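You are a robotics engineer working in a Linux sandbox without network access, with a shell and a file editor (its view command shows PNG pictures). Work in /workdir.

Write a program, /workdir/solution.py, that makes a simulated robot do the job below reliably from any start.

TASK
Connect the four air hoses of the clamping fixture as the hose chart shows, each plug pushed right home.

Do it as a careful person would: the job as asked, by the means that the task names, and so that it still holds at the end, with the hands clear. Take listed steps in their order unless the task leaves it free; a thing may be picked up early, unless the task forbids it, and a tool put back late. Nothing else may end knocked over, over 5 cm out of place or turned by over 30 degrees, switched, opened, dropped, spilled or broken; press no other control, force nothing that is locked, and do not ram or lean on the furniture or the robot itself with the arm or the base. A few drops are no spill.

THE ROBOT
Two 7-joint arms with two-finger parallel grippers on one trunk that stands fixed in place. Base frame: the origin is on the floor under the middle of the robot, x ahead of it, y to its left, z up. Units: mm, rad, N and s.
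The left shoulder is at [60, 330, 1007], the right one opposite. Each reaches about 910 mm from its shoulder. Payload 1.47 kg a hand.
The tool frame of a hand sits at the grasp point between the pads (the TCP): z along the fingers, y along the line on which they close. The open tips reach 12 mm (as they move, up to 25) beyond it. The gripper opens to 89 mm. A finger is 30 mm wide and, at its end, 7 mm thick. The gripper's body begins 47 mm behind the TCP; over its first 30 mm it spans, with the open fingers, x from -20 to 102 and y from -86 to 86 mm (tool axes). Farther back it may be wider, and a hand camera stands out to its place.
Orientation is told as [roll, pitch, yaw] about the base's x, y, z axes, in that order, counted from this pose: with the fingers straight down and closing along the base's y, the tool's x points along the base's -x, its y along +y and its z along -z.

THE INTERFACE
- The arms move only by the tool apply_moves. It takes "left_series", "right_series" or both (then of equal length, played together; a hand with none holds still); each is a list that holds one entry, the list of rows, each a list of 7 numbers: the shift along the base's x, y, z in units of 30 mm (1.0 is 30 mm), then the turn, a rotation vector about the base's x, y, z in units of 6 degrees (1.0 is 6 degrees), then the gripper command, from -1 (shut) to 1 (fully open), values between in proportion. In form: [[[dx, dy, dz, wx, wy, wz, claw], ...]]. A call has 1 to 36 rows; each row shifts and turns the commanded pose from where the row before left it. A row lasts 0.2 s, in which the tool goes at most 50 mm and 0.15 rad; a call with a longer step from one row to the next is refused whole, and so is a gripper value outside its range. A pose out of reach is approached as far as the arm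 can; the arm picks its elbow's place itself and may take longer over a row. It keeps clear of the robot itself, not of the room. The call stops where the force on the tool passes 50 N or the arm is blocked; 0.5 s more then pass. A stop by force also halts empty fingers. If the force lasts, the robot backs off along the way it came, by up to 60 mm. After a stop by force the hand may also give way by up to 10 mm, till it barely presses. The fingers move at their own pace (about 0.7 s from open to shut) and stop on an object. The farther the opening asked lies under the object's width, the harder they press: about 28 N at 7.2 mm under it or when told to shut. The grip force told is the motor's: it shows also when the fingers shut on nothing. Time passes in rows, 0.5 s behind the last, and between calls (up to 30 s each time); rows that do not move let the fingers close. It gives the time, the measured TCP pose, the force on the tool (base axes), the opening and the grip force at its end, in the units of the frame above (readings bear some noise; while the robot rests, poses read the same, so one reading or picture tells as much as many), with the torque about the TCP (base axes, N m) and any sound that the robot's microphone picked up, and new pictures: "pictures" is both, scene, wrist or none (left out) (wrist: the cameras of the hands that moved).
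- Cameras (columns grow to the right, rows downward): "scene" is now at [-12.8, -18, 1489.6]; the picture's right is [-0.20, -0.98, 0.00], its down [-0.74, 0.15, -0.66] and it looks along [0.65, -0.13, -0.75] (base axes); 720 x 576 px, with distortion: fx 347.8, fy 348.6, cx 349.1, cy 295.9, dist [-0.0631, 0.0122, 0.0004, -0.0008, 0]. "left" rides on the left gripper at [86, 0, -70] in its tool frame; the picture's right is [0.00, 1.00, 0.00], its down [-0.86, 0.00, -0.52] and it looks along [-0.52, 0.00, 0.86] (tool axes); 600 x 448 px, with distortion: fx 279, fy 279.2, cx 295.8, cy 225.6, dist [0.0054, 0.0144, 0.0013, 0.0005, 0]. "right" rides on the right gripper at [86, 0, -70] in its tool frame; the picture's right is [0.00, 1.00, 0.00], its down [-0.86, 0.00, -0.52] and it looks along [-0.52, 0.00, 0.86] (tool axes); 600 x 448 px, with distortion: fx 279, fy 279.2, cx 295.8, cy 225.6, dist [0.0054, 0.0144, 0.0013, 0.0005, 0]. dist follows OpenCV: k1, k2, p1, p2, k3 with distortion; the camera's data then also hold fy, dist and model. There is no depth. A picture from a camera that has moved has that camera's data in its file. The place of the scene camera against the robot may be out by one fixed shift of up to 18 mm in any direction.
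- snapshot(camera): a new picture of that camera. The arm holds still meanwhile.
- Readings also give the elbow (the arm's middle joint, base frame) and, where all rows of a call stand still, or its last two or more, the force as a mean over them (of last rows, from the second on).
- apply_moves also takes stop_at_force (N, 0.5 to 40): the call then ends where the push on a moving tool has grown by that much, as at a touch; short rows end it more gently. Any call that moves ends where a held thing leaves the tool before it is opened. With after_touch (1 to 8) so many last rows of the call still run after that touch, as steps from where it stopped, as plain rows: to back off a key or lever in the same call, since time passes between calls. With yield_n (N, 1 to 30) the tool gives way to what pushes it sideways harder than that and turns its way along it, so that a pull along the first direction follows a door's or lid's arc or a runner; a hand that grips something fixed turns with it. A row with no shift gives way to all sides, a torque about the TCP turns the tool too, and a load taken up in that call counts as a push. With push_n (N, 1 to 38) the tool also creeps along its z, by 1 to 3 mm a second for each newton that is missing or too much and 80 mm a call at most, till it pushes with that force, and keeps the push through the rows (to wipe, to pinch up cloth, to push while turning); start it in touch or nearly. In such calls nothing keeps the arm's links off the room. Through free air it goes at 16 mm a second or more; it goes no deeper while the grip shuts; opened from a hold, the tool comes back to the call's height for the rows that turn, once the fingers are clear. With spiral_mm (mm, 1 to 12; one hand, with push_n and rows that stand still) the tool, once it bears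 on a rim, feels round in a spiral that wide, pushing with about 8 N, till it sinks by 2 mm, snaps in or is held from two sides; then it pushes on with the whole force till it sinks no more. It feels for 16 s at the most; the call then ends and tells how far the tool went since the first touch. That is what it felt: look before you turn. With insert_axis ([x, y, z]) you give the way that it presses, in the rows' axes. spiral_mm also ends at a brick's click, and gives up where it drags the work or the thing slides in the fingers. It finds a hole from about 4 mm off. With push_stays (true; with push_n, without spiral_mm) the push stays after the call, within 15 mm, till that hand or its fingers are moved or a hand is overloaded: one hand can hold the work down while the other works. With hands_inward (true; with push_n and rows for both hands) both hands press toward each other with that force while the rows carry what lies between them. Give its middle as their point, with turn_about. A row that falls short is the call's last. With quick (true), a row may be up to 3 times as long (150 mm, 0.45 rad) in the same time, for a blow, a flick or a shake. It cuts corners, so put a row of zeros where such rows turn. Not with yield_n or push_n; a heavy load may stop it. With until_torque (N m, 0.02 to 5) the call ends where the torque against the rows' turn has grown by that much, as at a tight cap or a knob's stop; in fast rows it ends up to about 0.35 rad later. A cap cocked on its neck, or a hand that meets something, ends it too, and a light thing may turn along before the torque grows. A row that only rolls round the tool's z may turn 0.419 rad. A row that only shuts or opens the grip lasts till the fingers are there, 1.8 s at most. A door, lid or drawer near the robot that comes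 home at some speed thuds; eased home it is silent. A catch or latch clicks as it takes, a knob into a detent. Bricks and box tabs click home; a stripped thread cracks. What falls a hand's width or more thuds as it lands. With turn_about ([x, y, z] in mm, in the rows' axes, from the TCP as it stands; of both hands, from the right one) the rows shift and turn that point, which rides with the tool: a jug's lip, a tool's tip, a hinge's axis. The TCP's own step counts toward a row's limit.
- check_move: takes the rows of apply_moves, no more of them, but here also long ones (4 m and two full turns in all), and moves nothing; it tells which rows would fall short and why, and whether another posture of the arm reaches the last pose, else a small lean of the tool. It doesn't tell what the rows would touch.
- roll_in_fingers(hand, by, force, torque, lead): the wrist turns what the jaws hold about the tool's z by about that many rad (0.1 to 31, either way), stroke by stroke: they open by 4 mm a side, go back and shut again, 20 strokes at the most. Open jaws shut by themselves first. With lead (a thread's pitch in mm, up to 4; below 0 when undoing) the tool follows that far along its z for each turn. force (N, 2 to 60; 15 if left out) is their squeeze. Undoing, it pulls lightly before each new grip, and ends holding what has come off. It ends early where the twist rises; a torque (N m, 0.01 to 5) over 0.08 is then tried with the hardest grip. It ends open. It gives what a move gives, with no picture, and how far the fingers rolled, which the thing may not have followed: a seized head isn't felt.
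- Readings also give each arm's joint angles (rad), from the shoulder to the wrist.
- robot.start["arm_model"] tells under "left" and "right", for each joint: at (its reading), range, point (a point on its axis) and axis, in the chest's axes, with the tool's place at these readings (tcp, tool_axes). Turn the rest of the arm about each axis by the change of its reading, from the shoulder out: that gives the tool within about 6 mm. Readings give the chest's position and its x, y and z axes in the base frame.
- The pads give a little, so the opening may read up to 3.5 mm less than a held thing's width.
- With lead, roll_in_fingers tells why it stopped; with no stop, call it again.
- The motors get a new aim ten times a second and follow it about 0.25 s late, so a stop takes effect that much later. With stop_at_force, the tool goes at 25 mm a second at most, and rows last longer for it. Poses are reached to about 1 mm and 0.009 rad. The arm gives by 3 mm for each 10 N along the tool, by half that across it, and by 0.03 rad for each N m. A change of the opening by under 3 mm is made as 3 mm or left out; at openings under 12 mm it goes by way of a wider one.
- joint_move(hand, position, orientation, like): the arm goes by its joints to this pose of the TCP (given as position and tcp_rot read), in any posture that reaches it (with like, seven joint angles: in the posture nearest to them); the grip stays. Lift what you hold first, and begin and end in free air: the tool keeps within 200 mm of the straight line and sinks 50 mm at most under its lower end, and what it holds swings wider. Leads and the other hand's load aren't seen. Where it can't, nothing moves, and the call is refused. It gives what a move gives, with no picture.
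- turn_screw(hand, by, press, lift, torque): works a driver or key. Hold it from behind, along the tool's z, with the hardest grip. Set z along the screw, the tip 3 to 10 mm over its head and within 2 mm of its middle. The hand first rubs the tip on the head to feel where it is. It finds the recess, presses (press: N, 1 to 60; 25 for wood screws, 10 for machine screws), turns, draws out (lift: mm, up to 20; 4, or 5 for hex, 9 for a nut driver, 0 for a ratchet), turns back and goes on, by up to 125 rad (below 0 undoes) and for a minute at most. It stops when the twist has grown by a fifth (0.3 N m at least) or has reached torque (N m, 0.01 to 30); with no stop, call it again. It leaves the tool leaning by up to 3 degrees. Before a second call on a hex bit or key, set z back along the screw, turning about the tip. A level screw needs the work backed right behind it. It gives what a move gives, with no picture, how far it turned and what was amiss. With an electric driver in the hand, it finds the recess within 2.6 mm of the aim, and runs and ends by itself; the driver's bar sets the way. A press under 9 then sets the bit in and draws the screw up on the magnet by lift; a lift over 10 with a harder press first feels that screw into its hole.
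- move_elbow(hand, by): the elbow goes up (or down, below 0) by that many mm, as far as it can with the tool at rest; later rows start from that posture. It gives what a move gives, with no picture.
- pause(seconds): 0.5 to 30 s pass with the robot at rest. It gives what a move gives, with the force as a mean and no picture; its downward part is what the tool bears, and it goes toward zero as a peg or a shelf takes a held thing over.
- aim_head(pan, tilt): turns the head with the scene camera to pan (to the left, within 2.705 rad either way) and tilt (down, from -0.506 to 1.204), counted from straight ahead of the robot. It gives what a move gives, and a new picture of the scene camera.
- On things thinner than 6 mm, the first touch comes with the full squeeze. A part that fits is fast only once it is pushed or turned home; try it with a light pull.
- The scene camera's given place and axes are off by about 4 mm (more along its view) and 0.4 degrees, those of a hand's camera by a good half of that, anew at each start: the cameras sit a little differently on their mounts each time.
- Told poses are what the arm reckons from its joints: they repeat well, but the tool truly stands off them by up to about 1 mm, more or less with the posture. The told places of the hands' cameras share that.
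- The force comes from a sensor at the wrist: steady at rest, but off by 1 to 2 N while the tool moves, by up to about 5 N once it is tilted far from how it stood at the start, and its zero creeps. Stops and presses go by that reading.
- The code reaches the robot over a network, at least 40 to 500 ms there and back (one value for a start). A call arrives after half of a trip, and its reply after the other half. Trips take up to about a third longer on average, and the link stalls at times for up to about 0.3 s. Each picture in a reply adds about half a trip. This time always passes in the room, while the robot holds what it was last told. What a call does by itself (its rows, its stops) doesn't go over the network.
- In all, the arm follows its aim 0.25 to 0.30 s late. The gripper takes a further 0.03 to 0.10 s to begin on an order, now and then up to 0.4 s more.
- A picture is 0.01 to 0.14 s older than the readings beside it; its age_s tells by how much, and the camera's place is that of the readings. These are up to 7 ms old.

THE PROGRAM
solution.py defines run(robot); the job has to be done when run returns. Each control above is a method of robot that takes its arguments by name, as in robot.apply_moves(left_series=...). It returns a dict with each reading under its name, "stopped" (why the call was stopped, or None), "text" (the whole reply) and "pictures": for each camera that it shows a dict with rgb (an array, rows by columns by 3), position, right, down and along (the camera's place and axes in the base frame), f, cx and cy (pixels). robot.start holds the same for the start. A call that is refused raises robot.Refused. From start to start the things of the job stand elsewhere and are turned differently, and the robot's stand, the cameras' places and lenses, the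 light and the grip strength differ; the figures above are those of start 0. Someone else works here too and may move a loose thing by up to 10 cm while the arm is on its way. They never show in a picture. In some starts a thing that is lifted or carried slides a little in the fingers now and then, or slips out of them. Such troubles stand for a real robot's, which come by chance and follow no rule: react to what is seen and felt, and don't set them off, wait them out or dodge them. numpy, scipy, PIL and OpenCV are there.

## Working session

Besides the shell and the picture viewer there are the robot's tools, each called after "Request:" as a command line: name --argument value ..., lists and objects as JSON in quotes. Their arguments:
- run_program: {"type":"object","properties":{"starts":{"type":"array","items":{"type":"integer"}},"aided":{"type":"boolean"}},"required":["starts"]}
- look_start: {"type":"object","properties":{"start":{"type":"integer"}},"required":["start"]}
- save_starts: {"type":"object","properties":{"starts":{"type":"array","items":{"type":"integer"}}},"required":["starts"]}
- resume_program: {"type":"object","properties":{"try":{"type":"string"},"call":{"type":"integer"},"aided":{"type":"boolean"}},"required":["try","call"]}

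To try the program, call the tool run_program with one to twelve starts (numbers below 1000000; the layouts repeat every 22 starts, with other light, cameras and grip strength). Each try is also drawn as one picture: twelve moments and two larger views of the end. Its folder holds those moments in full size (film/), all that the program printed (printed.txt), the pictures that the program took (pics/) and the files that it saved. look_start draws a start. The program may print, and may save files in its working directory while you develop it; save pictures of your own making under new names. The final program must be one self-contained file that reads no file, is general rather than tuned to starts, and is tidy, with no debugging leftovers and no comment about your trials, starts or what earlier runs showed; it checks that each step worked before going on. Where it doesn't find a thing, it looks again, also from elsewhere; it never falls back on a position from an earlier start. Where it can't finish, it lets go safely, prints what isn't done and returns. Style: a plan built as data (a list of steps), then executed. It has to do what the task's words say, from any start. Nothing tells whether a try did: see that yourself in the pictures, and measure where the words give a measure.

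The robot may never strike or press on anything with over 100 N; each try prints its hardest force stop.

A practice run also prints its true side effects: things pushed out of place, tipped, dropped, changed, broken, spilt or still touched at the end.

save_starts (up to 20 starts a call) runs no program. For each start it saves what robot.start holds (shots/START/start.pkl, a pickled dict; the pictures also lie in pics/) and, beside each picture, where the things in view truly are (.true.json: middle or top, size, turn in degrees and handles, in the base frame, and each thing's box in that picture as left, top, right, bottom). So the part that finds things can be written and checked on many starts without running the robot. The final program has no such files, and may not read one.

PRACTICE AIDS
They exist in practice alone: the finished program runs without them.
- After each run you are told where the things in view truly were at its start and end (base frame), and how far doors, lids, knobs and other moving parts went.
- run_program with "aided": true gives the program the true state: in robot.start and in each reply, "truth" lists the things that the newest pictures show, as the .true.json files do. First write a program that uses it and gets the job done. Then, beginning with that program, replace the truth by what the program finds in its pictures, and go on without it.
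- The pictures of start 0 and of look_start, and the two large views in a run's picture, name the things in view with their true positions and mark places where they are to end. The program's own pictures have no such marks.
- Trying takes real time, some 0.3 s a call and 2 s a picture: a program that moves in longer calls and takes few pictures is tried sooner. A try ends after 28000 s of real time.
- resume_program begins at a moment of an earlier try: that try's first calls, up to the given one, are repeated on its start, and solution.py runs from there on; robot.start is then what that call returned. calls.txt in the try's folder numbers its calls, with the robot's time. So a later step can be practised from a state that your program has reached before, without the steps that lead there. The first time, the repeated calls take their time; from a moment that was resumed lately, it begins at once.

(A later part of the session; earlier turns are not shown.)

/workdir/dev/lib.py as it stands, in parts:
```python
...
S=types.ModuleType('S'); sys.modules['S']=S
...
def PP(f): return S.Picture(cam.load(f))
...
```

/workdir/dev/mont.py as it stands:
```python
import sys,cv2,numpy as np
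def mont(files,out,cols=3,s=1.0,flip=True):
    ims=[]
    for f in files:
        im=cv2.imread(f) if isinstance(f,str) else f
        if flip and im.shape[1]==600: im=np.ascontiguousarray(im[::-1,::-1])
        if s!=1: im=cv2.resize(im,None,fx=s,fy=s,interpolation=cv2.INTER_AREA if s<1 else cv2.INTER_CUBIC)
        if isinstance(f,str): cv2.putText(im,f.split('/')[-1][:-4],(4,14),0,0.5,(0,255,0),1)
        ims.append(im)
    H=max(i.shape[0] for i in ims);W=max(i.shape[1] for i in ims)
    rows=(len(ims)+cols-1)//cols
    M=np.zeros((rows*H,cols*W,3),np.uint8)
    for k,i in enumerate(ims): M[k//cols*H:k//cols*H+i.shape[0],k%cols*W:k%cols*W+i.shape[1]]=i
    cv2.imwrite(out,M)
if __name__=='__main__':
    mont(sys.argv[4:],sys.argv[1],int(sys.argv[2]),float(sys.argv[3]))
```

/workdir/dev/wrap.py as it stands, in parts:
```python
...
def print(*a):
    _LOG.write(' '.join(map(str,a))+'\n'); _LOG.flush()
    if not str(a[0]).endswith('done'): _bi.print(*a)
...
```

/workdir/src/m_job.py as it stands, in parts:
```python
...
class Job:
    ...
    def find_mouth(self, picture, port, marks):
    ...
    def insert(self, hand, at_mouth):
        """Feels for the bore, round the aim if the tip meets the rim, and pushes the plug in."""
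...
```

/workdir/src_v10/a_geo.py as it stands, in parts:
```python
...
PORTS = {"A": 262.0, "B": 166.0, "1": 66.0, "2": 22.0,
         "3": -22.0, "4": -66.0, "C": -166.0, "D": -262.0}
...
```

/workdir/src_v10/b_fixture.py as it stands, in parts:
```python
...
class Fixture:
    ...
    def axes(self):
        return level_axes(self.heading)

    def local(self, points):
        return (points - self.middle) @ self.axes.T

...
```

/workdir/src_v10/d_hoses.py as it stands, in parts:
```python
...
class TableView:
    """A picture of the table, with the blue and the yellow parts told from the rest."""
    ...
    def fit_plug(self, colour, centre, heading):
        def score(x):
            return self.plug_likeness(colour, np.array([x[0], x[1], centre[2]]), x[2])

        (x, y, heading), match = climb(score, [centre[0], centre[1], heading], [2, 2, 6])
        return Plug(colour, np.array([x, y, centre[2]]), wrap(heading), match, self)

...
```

Request:
run_program --starts '[166,167,168,169,170,171,172,173,174,175,186,187]'

```text
start 166: the program ran to its end; ended at 1111 s after 516 calls; force stops 0; side effects: none; picture: runs/045_start166/film.png
truly, at the start (base frame, mm): blue air hose middle [641.0, 14.0, 745.0]; blue hose plug middle [639.0, 233.0, 748.0], turned 0.0 degrees; blue hose plug middle [678.0, -197.0, 758.0], turned -174.0 degrees; yellow air hose middle [492.0, -26.0, 747.0]; yellow hose plug middle [462.0, 194.0, 748.0], turned -168.0 degrees; yellow hose plug middle [524.0, -244.0, 748.0], turned 7.0 degrees; blue air hose middle [481.0, -129.0, 747.0]; blue hose plug middle [450.0, 84.0, 748.0], turned 5.0 degrees; blue hose plug middle [484.0, -347.0, 748.0], turned -178.0 degrees; yellow air hose middle [630.0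, -259.0, 743.0]; yellow hose plug middle [648.0, -40.0, 748.0], turned -1.0 degrees; yellow hose plug middle [610.0, -478.0, 748.0], turned 175.0 degrees
truly, at the end (base frame, mm): blue air hose middle [563.0, 37.0, 763.0]; blue hose plug middle [675.0, 95.0, 787.0], turned -89.0 degrees; blue hose plug middle [675.0, -4.0, 787.0], turned 91.0 degrees; yellow air hose middle [600.0, 32.0, 778.0]; yellow hose plug middle [675.0, 192.0, 787.0], turned -90.0 degrees; yellow hose plug middle [675.0, -48.0, 787.0], turned 90.0 degrees; blue air hose middle [564.0, -161.0, 766.0]; blue hose plug middle [675.0, -92.0, 787.0], turned 86.0 degrees; blue hose plug middle [675.0, -235.0, 787.0], turned -89.0 degrees; yellow air hose middle [592.0, -190.0, 778.0]; yellow hose plug middle [675.0, -136.0, 787.0], turned 88.0 degrees; yellow hose plug middle [675.0, -332.0, 787.0], turned 90.0 degrees
find the fixture and read the chart: done
feel the table: done
make room for plug 1: the plug had to be drawn from the fixture first
make room for plug 1: done
make room for plug 2: done
make room for plug 4: done
make room for plug 3: done
blue plug into port 1: the plug had to be laid free first
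blue plug into port 1: done
yellow plug into port 4: done
yellow plug into port 2: the fingers came down on something
yellow plug into port 2: the fingers came down on something
yellow plug into port 2: the plug had to be laid free first
blue plug into port 3: the plug had to be laid free first
blue plug into port 3: done
yellow plug into port 2: the plug had to be laid free first
yellow plug into port 2: done
make room for plug B: done
make room for plug D: done
make room for plug A: done
make room for plug C: done
blue plug into port B: done
blue plug into port C: the plug had to be laid free first
blue plug into port C: done
yellow plug into port D: done
yellow plug into port A: done
check the hoses against the chart: done
take the hands clear: done

start 167: the program ran to its end; ended at 1032 s after 460 calls; force stops 0; side effects: none; picture: runs/045_start167/film.png
truly, at the start (base frame, mm): blue air hose middle [625.0, 230.0, 743.0]; blue hose plug middle [593.0, 447.0, 748.0], turned 8.0 degrees; blue hose plug middle [656.0, 12.0, 748.0], turned 7.0 degrees; yellow air hose middle [604.0, 144.0, 745.0]; yellow hose plug middle [594.0, 364.0, 748.0], turned 2.0 degrees; yellow hose plug middle [622.0, -75.0, 748.0], turned -160.0 degrees; blue air hose middle [508.0, -41.0, 743.0]; blue hose plug middle [553.0, 174.0, 748.0], turned 168.0 degrees; blue hose plug middle [463.0, -257.0, 748.0], turned -12.0 degrees; yellow air hose middle [606.0, -40.0, 744.0]; yellow hose plug middle [646.0, 176.0, 748.0], turned 176.0 degrees; yellow hose plug middle [579.0, -258.0, 748.0], turned -7.0 degrees
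truly, at the end (base frame, mm): blue air hose middle [594.0, 96.0, 768.0]; blue hose plug middle [675.0, 195.0, 787.0], turned -90.0 degrees; blue hose plug middle [675.0, 96.0, 787.0], turned 89.0 degrees; yellow air hose middle [606.0, 133.0, 781.0]; yellow hose plug middle [675.0, 292.0, 787.0], turned 90.0 degrees; yellow hose plug middle [675.0, 52.0, 787.0], turned -92.0 degrees; blue air hose middle [567.0, -63.0, 762.0]; blue hose plug middle [675.0, 8.0, 787.0], turned 80.0 degrees; blue hose plug middle [675.0, -135.0, 787.0], turned 91.0 degrees; yellow air hose middle [589.0, -95.0, 773.0]; yellow hose plug middle [675.0, -35.0, 787.0], turned -88.0 degrees; yellow hose plug middle [675.0, -232.0, 787.0], turned -90.0 degrees
find the fixture and read the chart: done
feel the table: done
make room for plug 1: the plug had to be drawn from the fixture first
make room for plug 2: done
make room for plug 1: done
make room for plug 4: done
make room for plug 3: done
yellow plug into port 2: done
blue plug into port 3: done
blue plug into port 1: the fingers came down on something
blue plug into port 1: the fingers came down on something
blue plug into port 1: the plug had to be laid free first
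yellow plug into port 4: the plug had to be laid free first
yellow plug into port 4: the plug had to be laid free first
yellow plug into port 4: done
blue plug into port 1: the plug had to be laid free first
blue plug into port 1: done
make room for plug B: done
make room for plug D: done
make room for plug A: done
make room for plug C: done
blue plug into port B: done
blue plug into port C: done
yellow plug into port D: done
yellow plug into port A: done
check the hoses against the chart: done
take the hands clear: done

start 168: the program ran to its end; ended at 878 s after 483 calls; force stops 0; side effects: none; picture: runs/045_start168/film.png
truly, at the start (base frame, mm): blue air hose middle [560.0, 71.0, 744.0]; blue hose plug middle [544.0, 288.0, 748.0], turned -159.0 degrees; blue hose plug middle [555.0, -149.0, 748.0], turned -2.0 degrees; yellow air hose middle [540.0, 201.0, 743.0]; yellow hose plug middle [555.0, 420.0, 748.0], turned -2.0 degrees; yellow hose plug middle [494.0, -14.0, 748.0], turned -20.0 degrees; blue air hose middle [571.0, -114.0, 744.0]; blue hose plug middle [587.0, 105.0, 748.0], turned -4.0 degrees; blue hose plug middle [550.0, -332.0, 748.0], turned 175.0 degrees; yellow air hose middle [606.0, -191.0, 744.0]; yellow hose plug middle [666.0, 21.0, 748.0], turned -18.0 degrees; yellow hose plug middle [556.0, -405.0, 748.0], turned 170.0 degrees
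truly, at the end (base frame, mm): blue air hose middle [568.0, 76.0, 768.0]; blue hose plug middle [675.0, 145.0, 787.0], turned -90.0 degrees; blue hose plug middle [675.0, 46.0, 787.0], turned 91.0 degrees; yellow air hose middle [574.0, 117.0, 771.0]; yellow hose plug middle [675.0, 242.0, 787.0], turned -90.0 degrees; yellow hose plug middle [675.0, 2.0, 787.0], turned -109.0 degrees; blue air hose middle [575.0, -78.0, 772.0]; blue hose plug middle [675.0, -42.0, 787.0], turned -91.0 degrees; blue hose plug middle [675.0, -185.0, 787.0], turned -90.0 degrees; yellow air hose middle [569.0, -190.0, 764.0]; yellow hose plug middle [675.0, -86.0, 787.0], turned -89.0 degrees; yellow hose plug middle [675.0, -282.0, 787.0], turned -90.0 degrees
find the fixture and read the chart: done
feel the table: done
make room for plug 4: the plug had to be drawn from the fixture first
make room for plug 3: done
make room for plug 4: done
make room for plug 1: done
make room for plug 2: done
blue plug into port 3: the plug had to be laid free first
yellow plug into port 4: done
blue plug into port 1: the plug had to be laid free first
blue plug into port 3: done
yellow plug into port 2: done
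blue plug into port 1: the plug had to be laid free first
blue plug into port 1: the plug had to be laid free first
blue plug into port 1: done
make room for plug D: done
make room for plug A: done
make room for plug B: done
make room for plug C: done
blue plug into port B: the plug had to be laid free first
blue plug into port B: done
blue plug into port C: done
yellow plug into port D: done
yellow plug into port A: done
check the hoses against the chart: done
take the hands clear: done

start 169: the program ran to its end; ended at 914 s after 408 calls; force stops 0; side effects: none; picture: runs/045_start169/film.png
truly, at the start (base frame, mm): blue air hose middle [598.0, 179.0, 743.0]; blue hose plug middle [612.0, 399.0, 748.0], turned 177.0 degrees; blue hose plug middle [584.0, -40.0, 748.0], turned -4.0 degrees; yellow air hose middle [451.0, 78.0, 743.0]; yellow hose plug middle [400.0, 292.0, 748.0], turned 13.0 degrees; yellow hose plug middle [503.0, -136.0, 748.0], turned -166.0 degrees; blue air hose middle [418.0, -153.0, 743.0]; blue hose plug middle [400.0, 66.0, 748.0], turned -175.0 degrees; blue hose plug middle [436.0, -372.0, 748.0], turned 5.0 degrees; yellow air hose middle [458.0, -71.0, 743.0]; yellow hose plug middle [407.0, 143.0, 748.0], turned 13.0 degrees; yellow hose plug middle [508.0, -285.0, 748.0], turned -166.0 degrees
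truly, at the end (base frame, mm): blue air hose middle [513.0, 86.0, 765.0]; blue hose plug middle [625.0, 145.0, 787.0], turned -90.0 degrees; blue hose plug middle [625.0, 46.0, 787.0], turned 92.0 degrees; yellow air hose middle [550.0, 82.0, 781.0]; yellow hose plug middle [625.0, 242.0, 787.0], turned -90.0 degrees; yellow hose plug middle [625.0, 2.0, 787.0], turned -91.0 degrees; blue air hose middle [515.0, -121.0, 762.0]; blue hose plug middle [625.0, -42.0, 787.0], turned -84.0 degrees; blue hose plug middle [625.0, -185.0, 787.0], turned -92.0 degrees; yellow air hose middle [541.0, -140.0, 775.0]; yellow hose plug middle [625.0, -86.0, 787.0], turned -91.0 degrees; yellow hose plug middle [625.0, -281.0, 787.0], turned -90.0 degrees
find the fixture and read the chart: done
feel the table: done
make room for plug 1: the plug had to be drawn from the fixture first
make room for plug 1: done
make room for plug 2: done
make room for plug 4: done
make room for plug 3: done
blue plug into port 1: done
yellow plug into port 2: done
blue plug into port 3: done
yellow plug into port 4: the plug had to be laid free first
yellow plug into port 4: the plug had to be laid free first
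yellow plug into port 4: the plug had to be laid free first
yellow plug into port 4: done
make room for plug B: done
make room for plug D: done
make room for plug C: done
make room for plug A: done
blue plug into port B: done
blue plug into port C: done
yellow plug into port D: done
yellow plug into port A: done
check the hoses against the chart: done
take the hands clear: done

start 170: the program ran to its end; ended at 901 s after 471 calls; force stops 0; side effects: none; picture: runs/045_start170/film.png
truly, at the start (base frame, mm): blue air hose middle [566.0, 74.0, 743.0]; blue hose plug middle [556.0, 294.0, 748.0], turned -177.0 degrees; blue hose plug middle [578.0, -145.0, 748.0], turned 3.0 degrees; yellow air hose middle [426.0, 116.0, 743.0]; yellow hose plug middle [449.0, 334.0, 748.0], turned -6.0 degrees; yellow hose plug middle [402.0, -103.0, 748.0], turned 174.0 degrees; blue air hose middle [516.0, -96.0, 743.0]; blue hose plug middle [529.0, 124.0, 748.0], turned 177.0 degrees; blue hose plug middle [504.0, -315.0, 748.0], turned -3.0 degrees; yellow air hose middle [605.0, -190.0, 743.0]; yellow hose plug middle [606.0, 30.0, 748.0], turned 0.0 degrees; yellow hose plug middle [604.0, -410.0, 748.0], turned -180.0 degrees
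truly, at the end (base frame, mm): blue air hose middle [534.0, 47.0, 764.0]; blue hose plug middle [625.0, 145.0, 787.0], turned -90.0 degrees; blue hose plug middle [625.0, 46.0, 787.0], turned 94.0 degrees; yellow air hose middle [525.0, 116.0, 767.0]; yellow hose plug middle [625.0, 242.0, 787.0], turned -90.0 degrees; yellow hose plug middle [625.0, 2.0, 787.0], turned -91.0 degrees; blue air hose middle [514.0, -117.0, 766.0]; blue hose plug middle [625.0, -42.0, 787.0], turned -90.0 degrees; blue hose plug middle [625.0, -185.0, 787.0], turned -90.0 degrees; yellow air hose middle [549.0, -136.0, 768.0]; yellow hose plug middle [625.0, -86.0, 787.0], turned 89.0 degrees; yellow hose plug middle [625.0, -282.0, 787.0], turned 90.0 degrees
find the fixture and read the chart: the right camera does not show its fingers
find the fixture and read the chart: done
feel the table: done
make room for plug 4: the plug had to be drawn from the fixture first
make room for plug 1: done
make room for plug 4: done
make room for plug 3: done
make room for plug 2: done
blue plug into port 1: the plug had to be laid free first
blue plug into port 1: done
yellow plug into port 4: the fingers came down on something
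yellow plug into port 4: the plug had to be laid free first
yellow plug into port 4: done
blue plug into port 3: the plug had to be laid free first
blue plug into port 3: the plug had to be laid free first
blue plug into port 3: done
yellow plug into port 2: the plug had to be laid free first
yellow plug into port 2: done
make room for plug D: done
make room for plug B: done
make room for plug C: done
make room for plug A: done
blue plug into port B: done
blue plug into port C: done
yellow plug into port D: done
yellow plug into port A: done
check the hoses against the chart: done
take the hands clear: done

start 171: the program ran to its end; ended at 1350 s after 551 calls; force stops 0; side effects: none; picture: runs/045_start171/film.png
truly, at the start (base frame, mm): blue air hose middle [609.0, 93.0, 743.0]; blue hose plug middle [609.0, 313.0, 748.0], turned -180.0 degrees; blue hose plug middle [610.0, -127.0, 748.0], turned 0.0 degrees; yellow air hose middle [494.0, -12.0, 743.0]; yellow hose plug middle [478.0, 207.0, 748.0], turned 4.0 degrees; yellow hose plug middle [509.0, -232.0, 748.0], turned -175.0 degrees; blue air hose middle [526.0, -318.0, 743.0]; blue hose plug middle [551.0, -99.0, 748.0], turned 174.0 degrees; blue hose plug middle [502.0, -537.0, 748.0], turned -6.0 degrees; yellow air hose middle [647.0, -283.0, 743.0]; yellow hose plug middle [639.0, -63.0, 748.0], turned 2.0 degrees; yellow hose plug middle [655.0, -503.0, 748.0], turned -177.0 degrees
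truly, at the end (base frame, mm): blue air hose middle [563.0, 42.0, 764.0]; blue hose plug middle [675.0, 95.0, 787.0], turned 89.0 degrees; blue hose plug middle [675.0, -4.0, 787.0], turned 91.0 degrees; yellow air hose middle [574.0, 65.0, 772.0]; yellow hose plug middle [675.0, 192.0, 787.0], turned -89.0 degrees; yellow hose plug middle [674.0, -48.0, 787.0], turned 89.0 degrees; blue air hose middle [565.0, -170.0, 764.0]; blue hose plug middle [675.0, -92.0, 787.0], turned -89.0 degrees; blue hose plug middle [675.0, -235.0, 787.0], turned -90.0 degrees; yellow air hose middle [568.0, -240.0, 766.0]; yellow hose plug middle [675.0, -136.0, 787.0], turned -87.0 degrees; yellow hose plug middle [675.0, -332.0, 787.0], turned -91.0 degrees
find the fixture and read the chart: done
feel the table: done
make room for plug 1: done
make room for plug 4: the plug had to be drawn from the fixture first
make room for plug 4: done
make room for plug 3: done
make room for plug 2: done
yellow plug into port 4: the plug had to be laid free first
yellow plug into port 4: the plug did not stay in port 4
yellow plug into port 4: the plug had to be drawn from the fixture first
blue plug into port 1: the plug had to be laid free first
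blue plug into port 3: done
blue plug into port 1: the plug had to be laid free first
blue plug into port 1: done
yellow plug into port 2: the plug is not where it was seen
yellow plug into port 2: the plug is not where it was seen
yellow plug into port 2: the plug is not where it was seen
yellow plug into port 4: done
yellow plug into port 2: done
make room for plug D: the plug had to be drawn from the fixture first
make room for plug B: done
make room for plug D: done
make room for plug A: done
make room for plug C: done
blue plug into port B: done
blue plug into port C: done
yellow plug into port D: done
yellow plug into port A: done
check the hoses against the chart: done
take the hands clear: done

start 172: the program ran to its end; ended at 864 s after 465 calls; force stops 0; side effects: none; picture: runs/045_start172/film.png
truly, at the start (base frame, mm): blue air hose middle [611.0, 112.0, 744.0]; blue hose plug middle [599.0, 331.0, 748.0], turned 5.0 degrees; blue hose plug middle [579.0, -105.0, 748.0], turned 161.0 degrees; yellow air hose middle [522.0, 59.0, 743.0]; yellow hose plug middle [498.0, 277.0, 748.0], turned 6.0 degrees; yellow hose plug middle [546.0, -160.0, 748.0], turned -173.0 degrees; blue air hose middle [469.0, -98.0, 743.0]; blue hose plug middle [472.0, 122.0, 748.0], turned 179.0 degrees; blue hose plug middle [466.0, -318.0, 748.0], turned -1.0 degrees; yellow air hose middle [633.0, -179.0, 743.0]; yellow hose plug middle [639.0, 40.0, 748.0], turned -2.0 degrees; yellow hose plug middle [623.0, -399.0, 748.0], turned 179.0 degrees
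truly, at the end (base frame, mm): blue air hose middle [564.0, 90.0, 762.0]; blue hose plug middle [675.0, 145.0, 787.0], turned -90.0 degrees; blue hose plug middle [675.0, 46.0, 787.0], turned 112.0 degrees; yellow air hose middle [604.0, 80.0, 781.0]; yellow hose plug middle [675.0, 242.0, 787.0], turned -90.0 degrees; yellow hose plug middle [675.0, 2.0, 787.0], turned -96.0 degrees; blue air hose middle [566.0, -115.0, 763.0]; blue hose plug middle [675.0, -42.0, 787.0], turned -88.0 degrees; blue hose plug middle [675.0, -185.0, 787.0], turned -91.0 degrees; yellow air hose middle [589.0, -144.0, 773.0]; yellow hose plug middle [675.0, -86.0, 787.0], turned -90.0 degrees; yellow hose plug middle [675.0, -282.0, 787.0], turned -90.0 degrees
find the fixture and read the chart: done
feel the table: done
make room for plug 4: the plug had to be drawn from the fixture first
make room for plug 1: done
make room for plug 4: done
make room for plug 2: done
make room for plug 3: done
blue plug into port 1: the plug slipped out of the fingers
blue plug into port 1: done
yellow plug into port 4: the fingers came down on something
yellow plug into port 2: done
yellow plug into port 4: the fingers came down on something
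yellow plug into port 4: the plug had to be laid free first
blue plug into port 3: the plug slipped out of the fingers
blue plug into port 3: the plug had to be laid free first
blue plug into port 3: done
yellow plug into port 4: the plug had to be laid free first
yellow plug into port 4: done
make room for plug D: done
make room for plug B: done
make room for plug C: done
make room for plug A: done
blue plug into port B: done
blue plug into port C: done
yellow plug into port D: done
yellow plug into port A: done
check the hoses against the chart: done
take the hands clear: done

start 173: the program ran to its end; ended at 711 s after 357 calls; force stops 0; side effects: none; picture: runs/045_start173/film.png
truly, at the start (base frame, mm): blue air hose middle [605.0, 252.0, 744.0]; blue hose plug middle [569.0, 469.0, 748.0], turned 11.0 degrees; blue hose plug middle [623.0, 33.0, 748.0], turned -177.0 degrees; yellow air hose middle [568.0, 127.0, 744.0]; yellow hose plug middle [584.0, 347.0, 748.0], turned -5.0 degrees; yellow hose plug middle [532.0, -90.0, 748.0], turned 165.0 degrees; blue air hose middle [578.0, -234.0, 744.0]; blue hose plug middle [598.0, -15.0, 748.0], turned 171.0 degrees; blue hose plug middle [575.0, -454.0, 748.0], turned 0.0 degrees; yellow air hose middle [640.0, -19.0, 743.0]; yellow hose plug middle [656.0, 200.0, 748.0], turned -4.0 degrees; yellow hose plug middle [621.0, -238.0, 748.0], turned 177.0 degrees
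truly, at the end (base frame, mm): blue air hose middle [562.0, 140.0, 765.0]; blue hose plug middle [675.0, 195.0, 787.0], turned -90.0 degrees; blue hose plug middle [675.0, 96.0, 787.0], turned -91.0 degrees; yellow air hose middle [576.0, 166.0, 764.0]; yellow hose plug middle [675.0, 292.0, 787.0], turned -91.0 degrees; yellow hose plug middle [675.0, 52.0, 787.0], turned -92.0 degrees; blue air hose middle [565.0, -71.0, 764.0]; blue hose plug middle [675.0, 8.0, 787.0], turned 88.0 degrees; blue hose plug middle [675.0, -135.0, 787.0], turned 91.0 degrees; yellow air hose middle [568.0, -140.0, 767.0]; yellow hose plug middle [675.0, -36.0, 787.0], turned -89.0 degrees; yellow hose plug middle [675.0, -232.0, 787.0], turned -90.0 degrees
find the fixture and read the chart: done
feel the table: done
make room for plug 4: the plug had to be drawn from the fixture first
make room for plug 3: done
make room for plug 4: done
make room for plug 1: done
make room for plug 2: done
blue plug into port 3: done
yellow plug into port 4: done
blue plug into port 1: done
yellow plug into port 2: the plug had to be laid free first
yellow plug into port 2: done
make room for plug D: done
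make room for plug B: done
make room for plug C: done
make room for plug A: done
blue plug into port B: done
blue plug into port C: done
yellow plug into port D: done
yellow plug into port A: done
check the hoses against the chart: done
take the hands clear: done

start 174: the program ran to its end; ended at 804 s after 419 calls; force stops 0; side effects: none; picture: runs/045_start174/film.png
truly, at the start (base frame, mm): blue air hose middle [650.0, 169.0, 743.0]; blue hose plug middle [647.0, 389.0, 748.0], turned -179.0 degrees; blue hose plug middle [654.0, -51.0, 748.0], turned 1.0 degrees; yellow air hose middle [497.0, 228.0, 743.0]; yellow hose plug middle [464.0, 445.0, 748.0], turned 8.0 degrees; yellow hose plug middle [530.0, 10.0, 748.0], turned -171.0 degrees; blue air hose middle [497.0, -123.0, 743.0]; blue hose plug middle [472.0, 96.0, 748.0], turned -173.0 degrees; blue hose plug middle [521.0, -341.0, 748.0], turned 6.0 degrees; yellow air hose middle [515.0, -36.0, 743.0]; yellow hose plug middle [469.0, 179.0, 748.0], turned 12.0 degrees; yellow hose plug middle [561.0, -252.0, 748.0], turned -167.0 degrees
truly, at the end (base frame, mm): blue air hose middle [563.0, 188.0, 765.0]; blue hose plug middle [675.0, 245.0, 787.0], turned -90.0 degrees; blue hose plug middle [675.0, 146.0, 787.0], turned -92.0 degrees; yellow air hose middle [574.0, 215.0, 773.0]; yellow hose plug middle [675.0, 342.0, 787.0], turned -90.0 degrees; yellow hose plug middle [675.0, 102.0, 787.0], turned -92.0 degrees; blue air hose middle [565.0, -21.0, 764.0]; blue hose plug middle [675.0, 58.0, 787.0], turned -89.0 degrees; blue hose plug middle [675.0, -85.0, 787.0], turned -90.0 degrees; yellow air hose middle [568.0, -87.0, 767.0]; yellow hose plug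 middle [675.0, 14.0, 787.0], turned -90.0 degrees; yellow hose plug middle [675.0, -182.0, 787.0], turned -90.0 degrees
find the fixture and read the chart: done
feel the table: done
make room for plug 1: the plug had to be drawn from the fixture first
make room for plug 1: done
make room for plug 2: done
make room for plug 4: done
make room for plug 3: done
blue plug into port 1: done
yellow plug into port 2: the plug had to be laid free first
yellow plug into port 2: done
blue plug into port 3: the plug had to be laid free first
blue plug into port 3: done
yellow plug into port 4: the plug had to be laid free first
yellow plug into port 4: done
make room for plug B: done
make room for plug D: done
make room for plug C: done
make room for plug A: done
blue plug into port B: done
blue plug into port C: done
yellow plug into port D: done
yellow plug into port A: the plug slipped out of the fingers
yellow plug into port A: done
check the hoses against the chart: done
take the hands clear: done

start 175: the program ran to its end; ended at 1360 s after 663 calls; force stops 0; side effects: none; picture: runs/045_start175/film.png
truly, at the start (base frame, mm): blue air hose middle [457.0, 64.0, 745.0]; blue hose plug middle [453.0, 283.0, 748.0], turned -172.0 degrees; blue hose plug middle [462.0, -154.0, 748.0], turned 4.0 degrees; yellow air hose middle [531.0, 160.0, 743.0]; yellow hose plug middle [489.0, 376.0, 748.0], turned 11.0 degrees; yellow hose plug middle [573.0, -56.0, 748.0], turned -169.0 degrees; blue air hose middle [444.0, -88.0, 745.0]; blue hose plug middle [447.0, 132.0, 748.0], turned -179.0 degrees; blue hose plug middle [451.0, -308.0, 748.0], turned 5.0 degrees; yellow air hose middle [488.0, -87.0, 743.0]; yellow hose plug middle [493.0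, 132.0, 748.0], turned -2.0 degrees; yellow hose plug middle [483.0, -307.0, 748.0], turned 179.0 degrees
truly, at the end (base frame, mm): blue air hose middle [527.0, 128.0, 765.0]; blue hose plug middle [624.0, 195.0, 787.0], turned 90.0 degrees; blue hose plug middle [625.0, 96.0, 787.0], turned 90.0 degrees; yellow air hose middle [553.0, 132.0, 777.0]; yellow hose plug middle [625.0, 292.0, 787.0], turned -90.0 degrees; yellow hose plug middle [625.0, 52.0, 787.0], turned -95.0 degrees; blue air hose middle [525.0, -26.0, 780.0]; blue hose plug middle [625.0, 8.0, 787.0], turned 89.0 degrees; blue hose plug middle [625.0, -135.0, 787.0], turned 90.0 degrees; yellow air hose middle [540.0, -98.0, 763.0]; yellow hose plug middle [625.0, -35.0, 787.0], turned 89.0 degrees; yellow hose plug middle [625.0, -232.0, 787.0], turned 109.0 degrees
find the fixture and read the chart: done
feel the table: done
make room for plug 2: the plug had to be drawn from the fixture first
make room for plug 2: done
make room for plug 4: done
make room for plug 1: done
make room for plug 3: done
yellow plug into port 2: done
yellow plug into port 4: the plug had to be laid free first
yellow plug into port 4: done
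blue plug into port 3: the plug had to be laid free first
blue plug into port 3: done
blue plug into port 1: the hose caught
blue plug into port 1: the plug had to be laid free first
blue plug into port 1: the plug had to be laid free first
blue plug into port 1: the plug had to be laid free first
blue plug into port 1: the plug had to be laid free first
blue plug into port 1: the plug had to be laid free first
blue plug into port 1: the plug had to be laid free first
blue plug into port 1: the plug had to be laid free first
make room for plug C: done
make room for plug D: done
make room for plug B: done
make room for plug A: done
blue plug into port B: done
blue plug into port C: done
yellow plug into port D: done
yellow plug into port A: the hose caught
yellow plug into port A: the hose caught
yellow plug into port A: the fingers came down on something
yellow plug into port A: the hose caught
yellow plug into port A: the plug had to be laid free first
yellow plug into port A: done
check the hoses against the chart: 3 of 4 hoses are connected
check the hoses against the chart: 3 of 4 hoses are connected
make room for plug 4: done
make room for plug 3: done
make room for plug 2: done
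make room for plug 1: done
yellow plug into port 4: done
blue plug into port 3: done
yellow plug into port 2: done
blue plug into port 1: done
make room for plug D: done
make room for plug C: done
make room for plug A: done
make room for plug B: done
blue plug into port B: done
blue plug into port C: done
yellow plug into port D: done
yellow plug into port A: done
check the hoses against the chart: done
take the hands clear: done

start 186: the program ran to its end; ended at 1190 s after 608 calls; force stops 0; side effects: none; picture: runs/045_start186/film.png
truly, at the start (base frame, mm): blue air hose middle [488.0, -79.0, 743.0]; blue hose plug middle [421.0, 131.0, 748.0], turned -162.0 degrees; blue hose plug middle [555.0, -288.0, 748.0], turned 18.0 degrees; yellow air hose middle [559.0, -37.0, 744.0]; yellow hose plug middle [511.0, 178.0, 748.0], turned 11.0 degrees; yellow hose plug middle [613.0, -250.0, 748.0], turned -157.0 degrees; blue air hose middle [467.0, -190.0, 743.0]; blue hose plug middle [439.0, 28.0, 748.0], turned -172.0 degrees; blue hose plug middle [496.0, -408.0, 748.0], turned 7.0 degrees; yellow air hose middle [597.0, -230.0, 743.0]; yellow hose plug middle [588.0, -11.0, 748.0], turned 2.0 degrees; yellow hose plug middle [605.0, -450.0, 748.0], turned -178.0 degrees
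truly, at the end (base frame, mm): blue air hose middle [514.0, -16.0, 765.0]; blue hose plug middle [625.0, 45.0, 787.0], turned -90.0 degrees; blue hose plug middle [625.0, -54.0, 787.0], turned 92.0 degrees; yellow air hose middle [524.0, 28.0, 770.0]; yellow hose plug middle [625.0, 142.0, 787.0], turned 90.0 degrees; yellow hose plug middle [623.0, -98.0, 787.0], turned -87.0 degrees; blue air hose middle [514.0, -219.0, 765.0]; blue hose plug middle [625.0, -142.0, 787.0], turned -90.0 degrees; blue hose plug middle [625.0, -285.0, 787.0], turned -90.0 degrees; yellow air hose middle [523.0, -282.0, 765.0]; yellow hose plug middle [625.0, -186.0, 787.0], turned -89.0 degrees; yellow hose plug middle [625.0, -382.0, 787.0], turned -90.0 degrees
find the fixture and read the chart: done
feel the table: done
make room for plug 2: the plug had to be drawn from the fixture first
make room for plug 4: done
make room for plug 2: done
make room for plug 1: done
make room for plug 3: done
yellow plug into port 4: done
yellow plug into port 2: the plug had to be laid free first
yellow plug into port 2: the plug had to be laid free first
blue plug into port 1: the plug had to be laid free first
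blue plug into port 1: the plug had to be laid free first
blue plug into port 1: done
yellow plug into port 2: done
blue plug into port 3: the fingers came down on something
blue plug into port 3: the plug had to be laid free first
blue plug into port 3: the plug had to be laid free first
blue plug into port 3: the plug had to be laid free first
blue plug into port 3: the plug had to be laid free first
blue plug into port 3: the plug had to be laid free first
blue plug into port 3: the plug had to be laid free first
blue plug into port 3: done
make room for plug D: the plug had to be drawn from the fixture first
make room for plug D: done
make room for plug A: done
make room for plug C: done
make room for plug B: done
blue plug into port B: done
blue plug into port C: the plug had to be laid free first
blue plug into port C: done
yellow plug into port D: done
yellow plug into port A: done
check the hoses against the chart: done
take the hands clear: done

start 187: the program ran to its end; ended at 777 s after 395 calls; force stops 0; side effects: none; picture: runs/045_start187/film.png
truly, at the start (base frame, mm): blue air hose middle [606.0, 93.0, 743.0]; blue hose plug middle [600.0, 313.0, 748.0], turned -178.0 degrees; blue hose plug middle [612.0, -127.0, 748.0], turned 1.0 degrees; yellow air hose middle [546.0, -26.0, 743.0]; yellow hose plug middle [563.0, 193.0, 748.0], turned -5.0 degrees; yellow hose plug middle [529.0, -245.0, 748.0], turned 176.0 degrees; blue air hose middle [493.0, -168.0, 743.0]; blue hose plug middle [497.0, 52.0, 748.0], turned 179.0 degrees; blue hose plug middle [489.0, -388.0, 748.0], turned -1.0 degrees; yellow air hose middle [586.0, -278.0, 743.0]; yellow hose plug middle [556.0, -60.0, 748.0], turned 8.0 degrees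; yellow hose plug middle [615.0, -496.0, 748.0], turned -172.0 degrees
truly, at the end (base frame, mm): blue air hose middle [563.0, 38.0, 764.0]; blue hose plug middle [675.0, 95.0, 787.0], turned -90.0 degrees; blue hose plug middle [675.0, -4.0, 787.0], turned 91.0 degrees; yellow air hose middle [574.0, 65.0, 771.0]; yellow hose plug middle [675.0, 192.0, 787.0], turned -90.0 degrees; yellow hose plug middle [675.0, -48.0, 787.0], turned -92.0 degrees; blue air hose middle [565.0, -171.0, 764.0]; blue hose plug middle [675.0, -92.0, 787.0], turned -89.0 degrees; blue hose plug middle [675.0, -235.0, 787.0], turned -90.0 degrees; yellow air hose middle [569.0, -239.0, 763.0]; yellow hose plug middle [675.0, -136.0, 787.0], turned 89.0 degrees; yellow hose plug middle [675.0, -332.0, 787.0], turned -91.0 degrees
find the fixture and read the chart: done
feel the table: done
make room for plug 1: done
make room for plug 4: done
make room for plug 2: done
make room for plug 3: done
blue plug into port 1: done
yellow plug into port 4: done
yellow plug into port 2: done
blue plug into port 3: the plug had to be laid free first
blue plug into port 3: the plug had to be laid free first
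blue plug into port 3: done
make room for plug D: done
make room for plug B: done
make room for plug A: done
make room for plug C: done
blue plug into port B: the plug slipped out of the fingers
blue plug into port B: done
blue plug into port C: done
yellow plug into port D: done
yellow plug into port A: done
check the hoses against the chart: done
take the hands clear: done
```

```bash
cd /workdir && cat > dev/short.py <<'E'
"""short.py RUN face_x mid_y PORT colour : how short a seated plug looks in each picture"""
import sys; sys.path.insert(0,'/workdir/dev')
from lib import *
import os
D='runs/'+sys.argv[1]; f=S.Fixture(np.array([float(sys.argv[2]),float(sys.argv[3]),787.2]),0.)
port,colour=sys.argv[4:6]
fs=sorted(glob.glob(D+'/pics/*.png'),key=lambda x:int(os.path.basename(x).split('_')[0]))
class J(S.Job):
    def __init__(s): s.fixture=f
j=J()
for a in fs[3:]:
    p=PP(a); rel=f.local(p.position)-[0,S.PORTS[port],0]
    if abs(rel[1])>float(os.environ.get('W',130)) or rel[2]>260 or rel[0]<-200: continue
    try:
        home=j.find_mouth(p,port,S.LABEL_MARKS)-S.PLUG_SHOULDER*f.inward
        seen=S.TableView(p,f).fit_plug(colour,home,0)
        sh=f.axes@(home-seen.centre)
        print(os.path.basename(a),rel.round(),'short %.2f side %.2f m %.2f'%(sh[0],sh[1],seen.match))
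    except Exception as e: print(os.path.basename(a),rel.round(),e)
E
python3 dev/short.py 045_start186 633 -120 2 yellow; echo; python3 dev/short.py 040_start165 683 -70 2 yellow
```

```text
059_right.png [-62.  81. 191.] short 0.00 side 0.00 m -0.00
070_right.png [-36. -88. 116.] port 2 is not in view
098_right.png [-55. -88. 165.] short 0.00 side 0.00 m -0.00
201_right.png [-34.  44. 116.] short 0.00 side 0.00 m -0.00
226_right.png [-56.  42. 165.] short 0.00 side 0.00 m -0.00
244_right.png [-36.  -1. 117.] short 0.00 side 0.00 m -0.00
270_right.png [-56.  -1. 165.] short 1.26 side 0.18 m 0.92
313_left.png [-116.  130.  190.] short 0.38 side -0.52 m 0.66
423_left.png [-35. -46. 117.] short 1.51 side 0.23 m 0.88
449_left.png [-56. -44. 167.] short 1.18 side 0.43 m 0.93

052_right.png [-100.  -77.  191.] short 0.00 side 0.00 m -0.00
077_right.png [-122.  -12.  191.] short -2.64 side 0.66 m 0.00
088_right.png [-36. -89. 117.] port 2 is not in view
112_right.png [-54. -89. 165.] short 0.00 side 0.00 m -0.00
168_right.png [-34.  -1. 117.] short 0.00 side 0.00 m -0.00
198_right.png [-55.  -0. 164.] short 0.94 side -0.09 m 0.88
206_left.png [-186.  100.  191.] port 2 is not in view
231_right.png [-34.  42. 116.] short 1.14 side -0.68 m 0.84
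253_right.png [-55.  44. 165.] short 0.94 side -0.40 m 0.90
261_left.png [-186.   97.  191.] port 2 is not in view
310_left.png [-34. -43. 117.] short 3.93 side 0.31 m 0.81
337_left.png [-54. -46. 166.] short 3.66 side 0.61 m 0.86
```

```bash
cd /workdir && ls runs/045_start186/pics | grep png | tr '\n' ' '; echo; grep snapshot runs/045_start186/calls.txt | awk '{printf "%s ", $1}'; echo; sed -n 1,135p src/d_hoses.py
```

```text
000_left.png 000_right.png 000_scene.png 002_left.png 003_right.png 010_left.png 020_left.png 021_right.png 024_left.png 025_right.png 049_left.png 050_right.png 053_left.png 054_right.png 059_right.png 070_right.png 098_right.png 100_left.png 101_right.png 106_right.png 122_left.png 123_right.png 128_right.png 144_left.png 145_right.png 150_right.png 165_left.png 166_right.png 171_right.png 186_left.png 187_right.png 192_right.png 201_right.png 226_right.png 229_left.png 230_right.png 234_right.png 244_right.png 270_right.png 272_left.png 273_right.png 277_left.png 287_left.png 288_right.png 292_left.png 307_left.png 308_right.png 313_left.png 328_left.png 329_right.png 334_left.png 348_left.png 349_right.png 354_left.png 368_left.png 369_right.png 374_left.png 388_left.png 389_right.png 394_left.png 408_left.png 409_right.png 414_left.png 423_left.png 449_left.png 451_left.png 452_right.png 465_left.png 466_right.png 470_left.png 479_left.png 504_left.png 506_left.png 507_right.png 512_right.png 526_left.png 527_right.png 531_right.png 540_right.png 565_right.png 567_left.png 568_right.png 573_right.png 581_right.png 605_right.png 607_left.png 608_right.png 612_left.png 620_left.png 657_left.png 659_left.png 660_right.png 
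2 3 8 15 16 18 19 38 39 41 42 46 54 78 80 81 85 99 100 104 118 119 123 137 138 142 156 157 161 169 193 195 196 200 209 233 235 236 240 249 250 254 268 269 273 288 289 293 307 308 312 326 327 331 345 346 350 364 365 369 378 403 405 406 418 419 423 431 456 458 459 463 477 478 482 490 515 517 518 522 530 553 555 556 560 568 604 606 607 

# ------------------------------------------------------------------ plugs and hoses

# A plug, along its axis from its middle.
PLUG_RADIUS, PLUG_TIP, PLUG_SHOULDER, PLUG_REAR = 8.0, 22.0, 8.0, -22.0
NIPPLE_RADIUS = 3.5
HOSE_RADIUS, HOSE_LENGTH, HOSE_STEP = 3.0, 400.0, 6.0
COLOURS = ("blue", "yellow")


@dataclass(eq=False)
class Plug:
    colour: str
    centre: np.ndarray
    heading: float
    match: float
    view: "TableView"
    port: str = None
    other: "Plug" = None
    hose: np.ndarray = None

    @property
    def plain(self):
        """Whether both ends of its hose are seen beyond doubt."""
        return self.other is not None and all(p.port or p.match > 0.8 for p in (self, self.other))

    def point(self, along):
        return self.centre + np.multiply.outer(along, ahead(self.heading))

    def local(self, points):
        return (points - self.centre) @ level_axes(self.heading).T

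    def distance(self, plug):
        """How far it would have had to move to be the other plug; one in a port stays there."""
        if self.port or plug.port:
            return 0 if self.port == plug.port else np.inf
        return np.linalg.norm(self.centre - plug.centre)

    def overlaps(self, plug):
        body = span(-18, 6, 6)
        rise = np.abs(self.centre[2] - plug.centre[2])
        return distances(self.point(body), plug.point(body)).min() < 9 + rise / 2


def plug_radius(along):
    return np.where(along <= PLUG_SHOULDER, PLUG_RADIUS, NIPPLE_RADIUS)


def plug_pattern(colour, a, b):
    """A plug from above: its height, its share of colour, and all but one or the other flank."""
    radius = np.interp(a, [-22.5, -22, -18, 8, 8.5], [HOSE_RADIUS, 5, 8, 8, 0])
    height = np.sqrt(np.maximum(radius ** 2 - b ** 2, 0))
    front = PLUG_SHOULDER if colour == "yellow" else 0.0  # the brass hexagon passes for yellow
    shown = inside(b, -radius, radius, 1.5) * inside(a, -99, front, 1.5)
    near = (a >= -38) & (a <= 20) & (np.abs(b) <= 12)
    halves = [near & (side * b <= np.maximum(radius - 1, 3)) for side in (1, -1)]
    return np.stack([a, b, height], axis=-1), shown, halves


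PLUG_PATTERNS = {colour: plug_pattern(colour, *np.mgrid[-38:21, -12:13]) for colour in COLOURS}


class TableView:
    """A picture of the table, with the blue and the yellow parts told from the rest."""

    def __init__(self, picture, fixture):
        self.picture, self.fixture = picture, fixture
        top = self.plane(0, span(-250, -20, 2), span(-480, 480, 2))
        seen = picture.sample(picture.rgb, top)
        seen = seen[seen.mean(axis=2) > 40]
        plain = np.median(seen if len(seen) else picture.rgb.reshape(-1, 3), axis=0)
        red, blue = picture.rgb[..., 0], picture.rgb[..., 2]
        lit = np.clip((red / plain[0] - 0.7) / 0.4, 0, 1)
        self.layers = {"yellow": (red - blue - (plain[0] - plain[2]) - 10) * lit,
                       "blue": blue * plain[0] / plain[2] - red - 15}
        for colour, layer in self.layers.items():
            seen = picture.sample(layer, top)
            full = np.percentile(seen[seen > 30], 75) if (seen > 30).sum() > 50 else 70.0
            layer = np.clip(layer / np.float32(full), 0, 1)
            width = int(30 * picture.focal[0] / (picture.position[2] - fixture.table)) * 2 + 1
            broad = cv2.medianBlur((255 * layer).astype(np.uint8), width) > 60
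            self.layers[colour] = np.where(broad, np.float32(0.4), layer)  # floor or wood, no hose
        blue = blue * plain[0] / plain[2]
        self.tint = (red - blue) / (red + blue + 20)

    def plane(self, height, depths, sides):
        fixture = self.fixture
        return grid(fixture.over_table(0, 0, height), fixture.inward, depths, fixture.left, sides)

    def shows(self, colour, points):
        return self.picture.sample(self.layers[colour], points)

    def on_level(self, point, height):
        """Where the line of sight through a point meets a level above the table."""
        ray = point - self.picture.position
        return point + ray * (self.fixture.table + height - point[2]) / ray[2]

    def plug_likeness(self, colour, centre, heading):
        """How well a plug fits here; other hoses may lie along one flank or across it."""
        points, shown, halves = PLUG_PATTERNS[colour]
        points = centre + points @ level_axes(heading)
        own, other = (self.shows(name, points) for name in sorted(COLOURS, key=colour.__ne__))
        filled = np.nan_to_num(own[19:37, 8:17]).mean()
        seen = np.maximum(own, other * shown)
        one_sided = max(likeness(seen[half], shown[half]) for half in halves)
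        return max(likeness(seen, shown), one_sided - 0.1) * min(1.0, filled / 0.65)

    def fit_plug(self, colour, centre, heading):
        def score(x):
            return self.plug_likeness(colour, np.array([x[0], x[1], centre[2]]), x[2])

        (x, y, heading), match = climb(score, [centre[0], centre[1], heading], [2, 2, 6])
        return Plug(colour, np.array([x, y, centre[2]]), wrap(heading), match, self)

    def fit_held_plug(self, colour, centre, heading):
        """The place of a plug that lies in the shade of the fingers, and how well it fits."""
        points, shown, _ = PLUG_PATTERNS["yellow"]
        sleeve = PLUG_PATTERNS["blue"][1] * (2 if colour == "blue" else 0)
        axes, tint = level_axes(heading), np.clip(self.tint, -0.4, 0.4)

        def score(x):
            seen = self.picture.sample(tint, centre + (points[14:] + [x[0], x[1], 0]) @ axes)
            return likeness(seen, (shown - sleeve)[14:])

        shift, match = climb(score, max(product(span(-12, 12, 2), [0]), key=score), [1, 1])
        return centre + shift @ axes[:2], match

    def seated_plugs(self):
        plugs = []
        for name in PORTS:
            home = self.fixture.port(name) - PLUG_SHOULDER * self.fixture.inward
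            plug = max((self.fit_plug(colour, home, self.fixture.heading) for colour in COLOURS),
                       key=lambda plug: plug.match)
            depth, side, _ = self.fixture.axes @ (plug.centre - home)
            straight = abs(wrap(plug.heading - self.fixture.heading)) < 20
```

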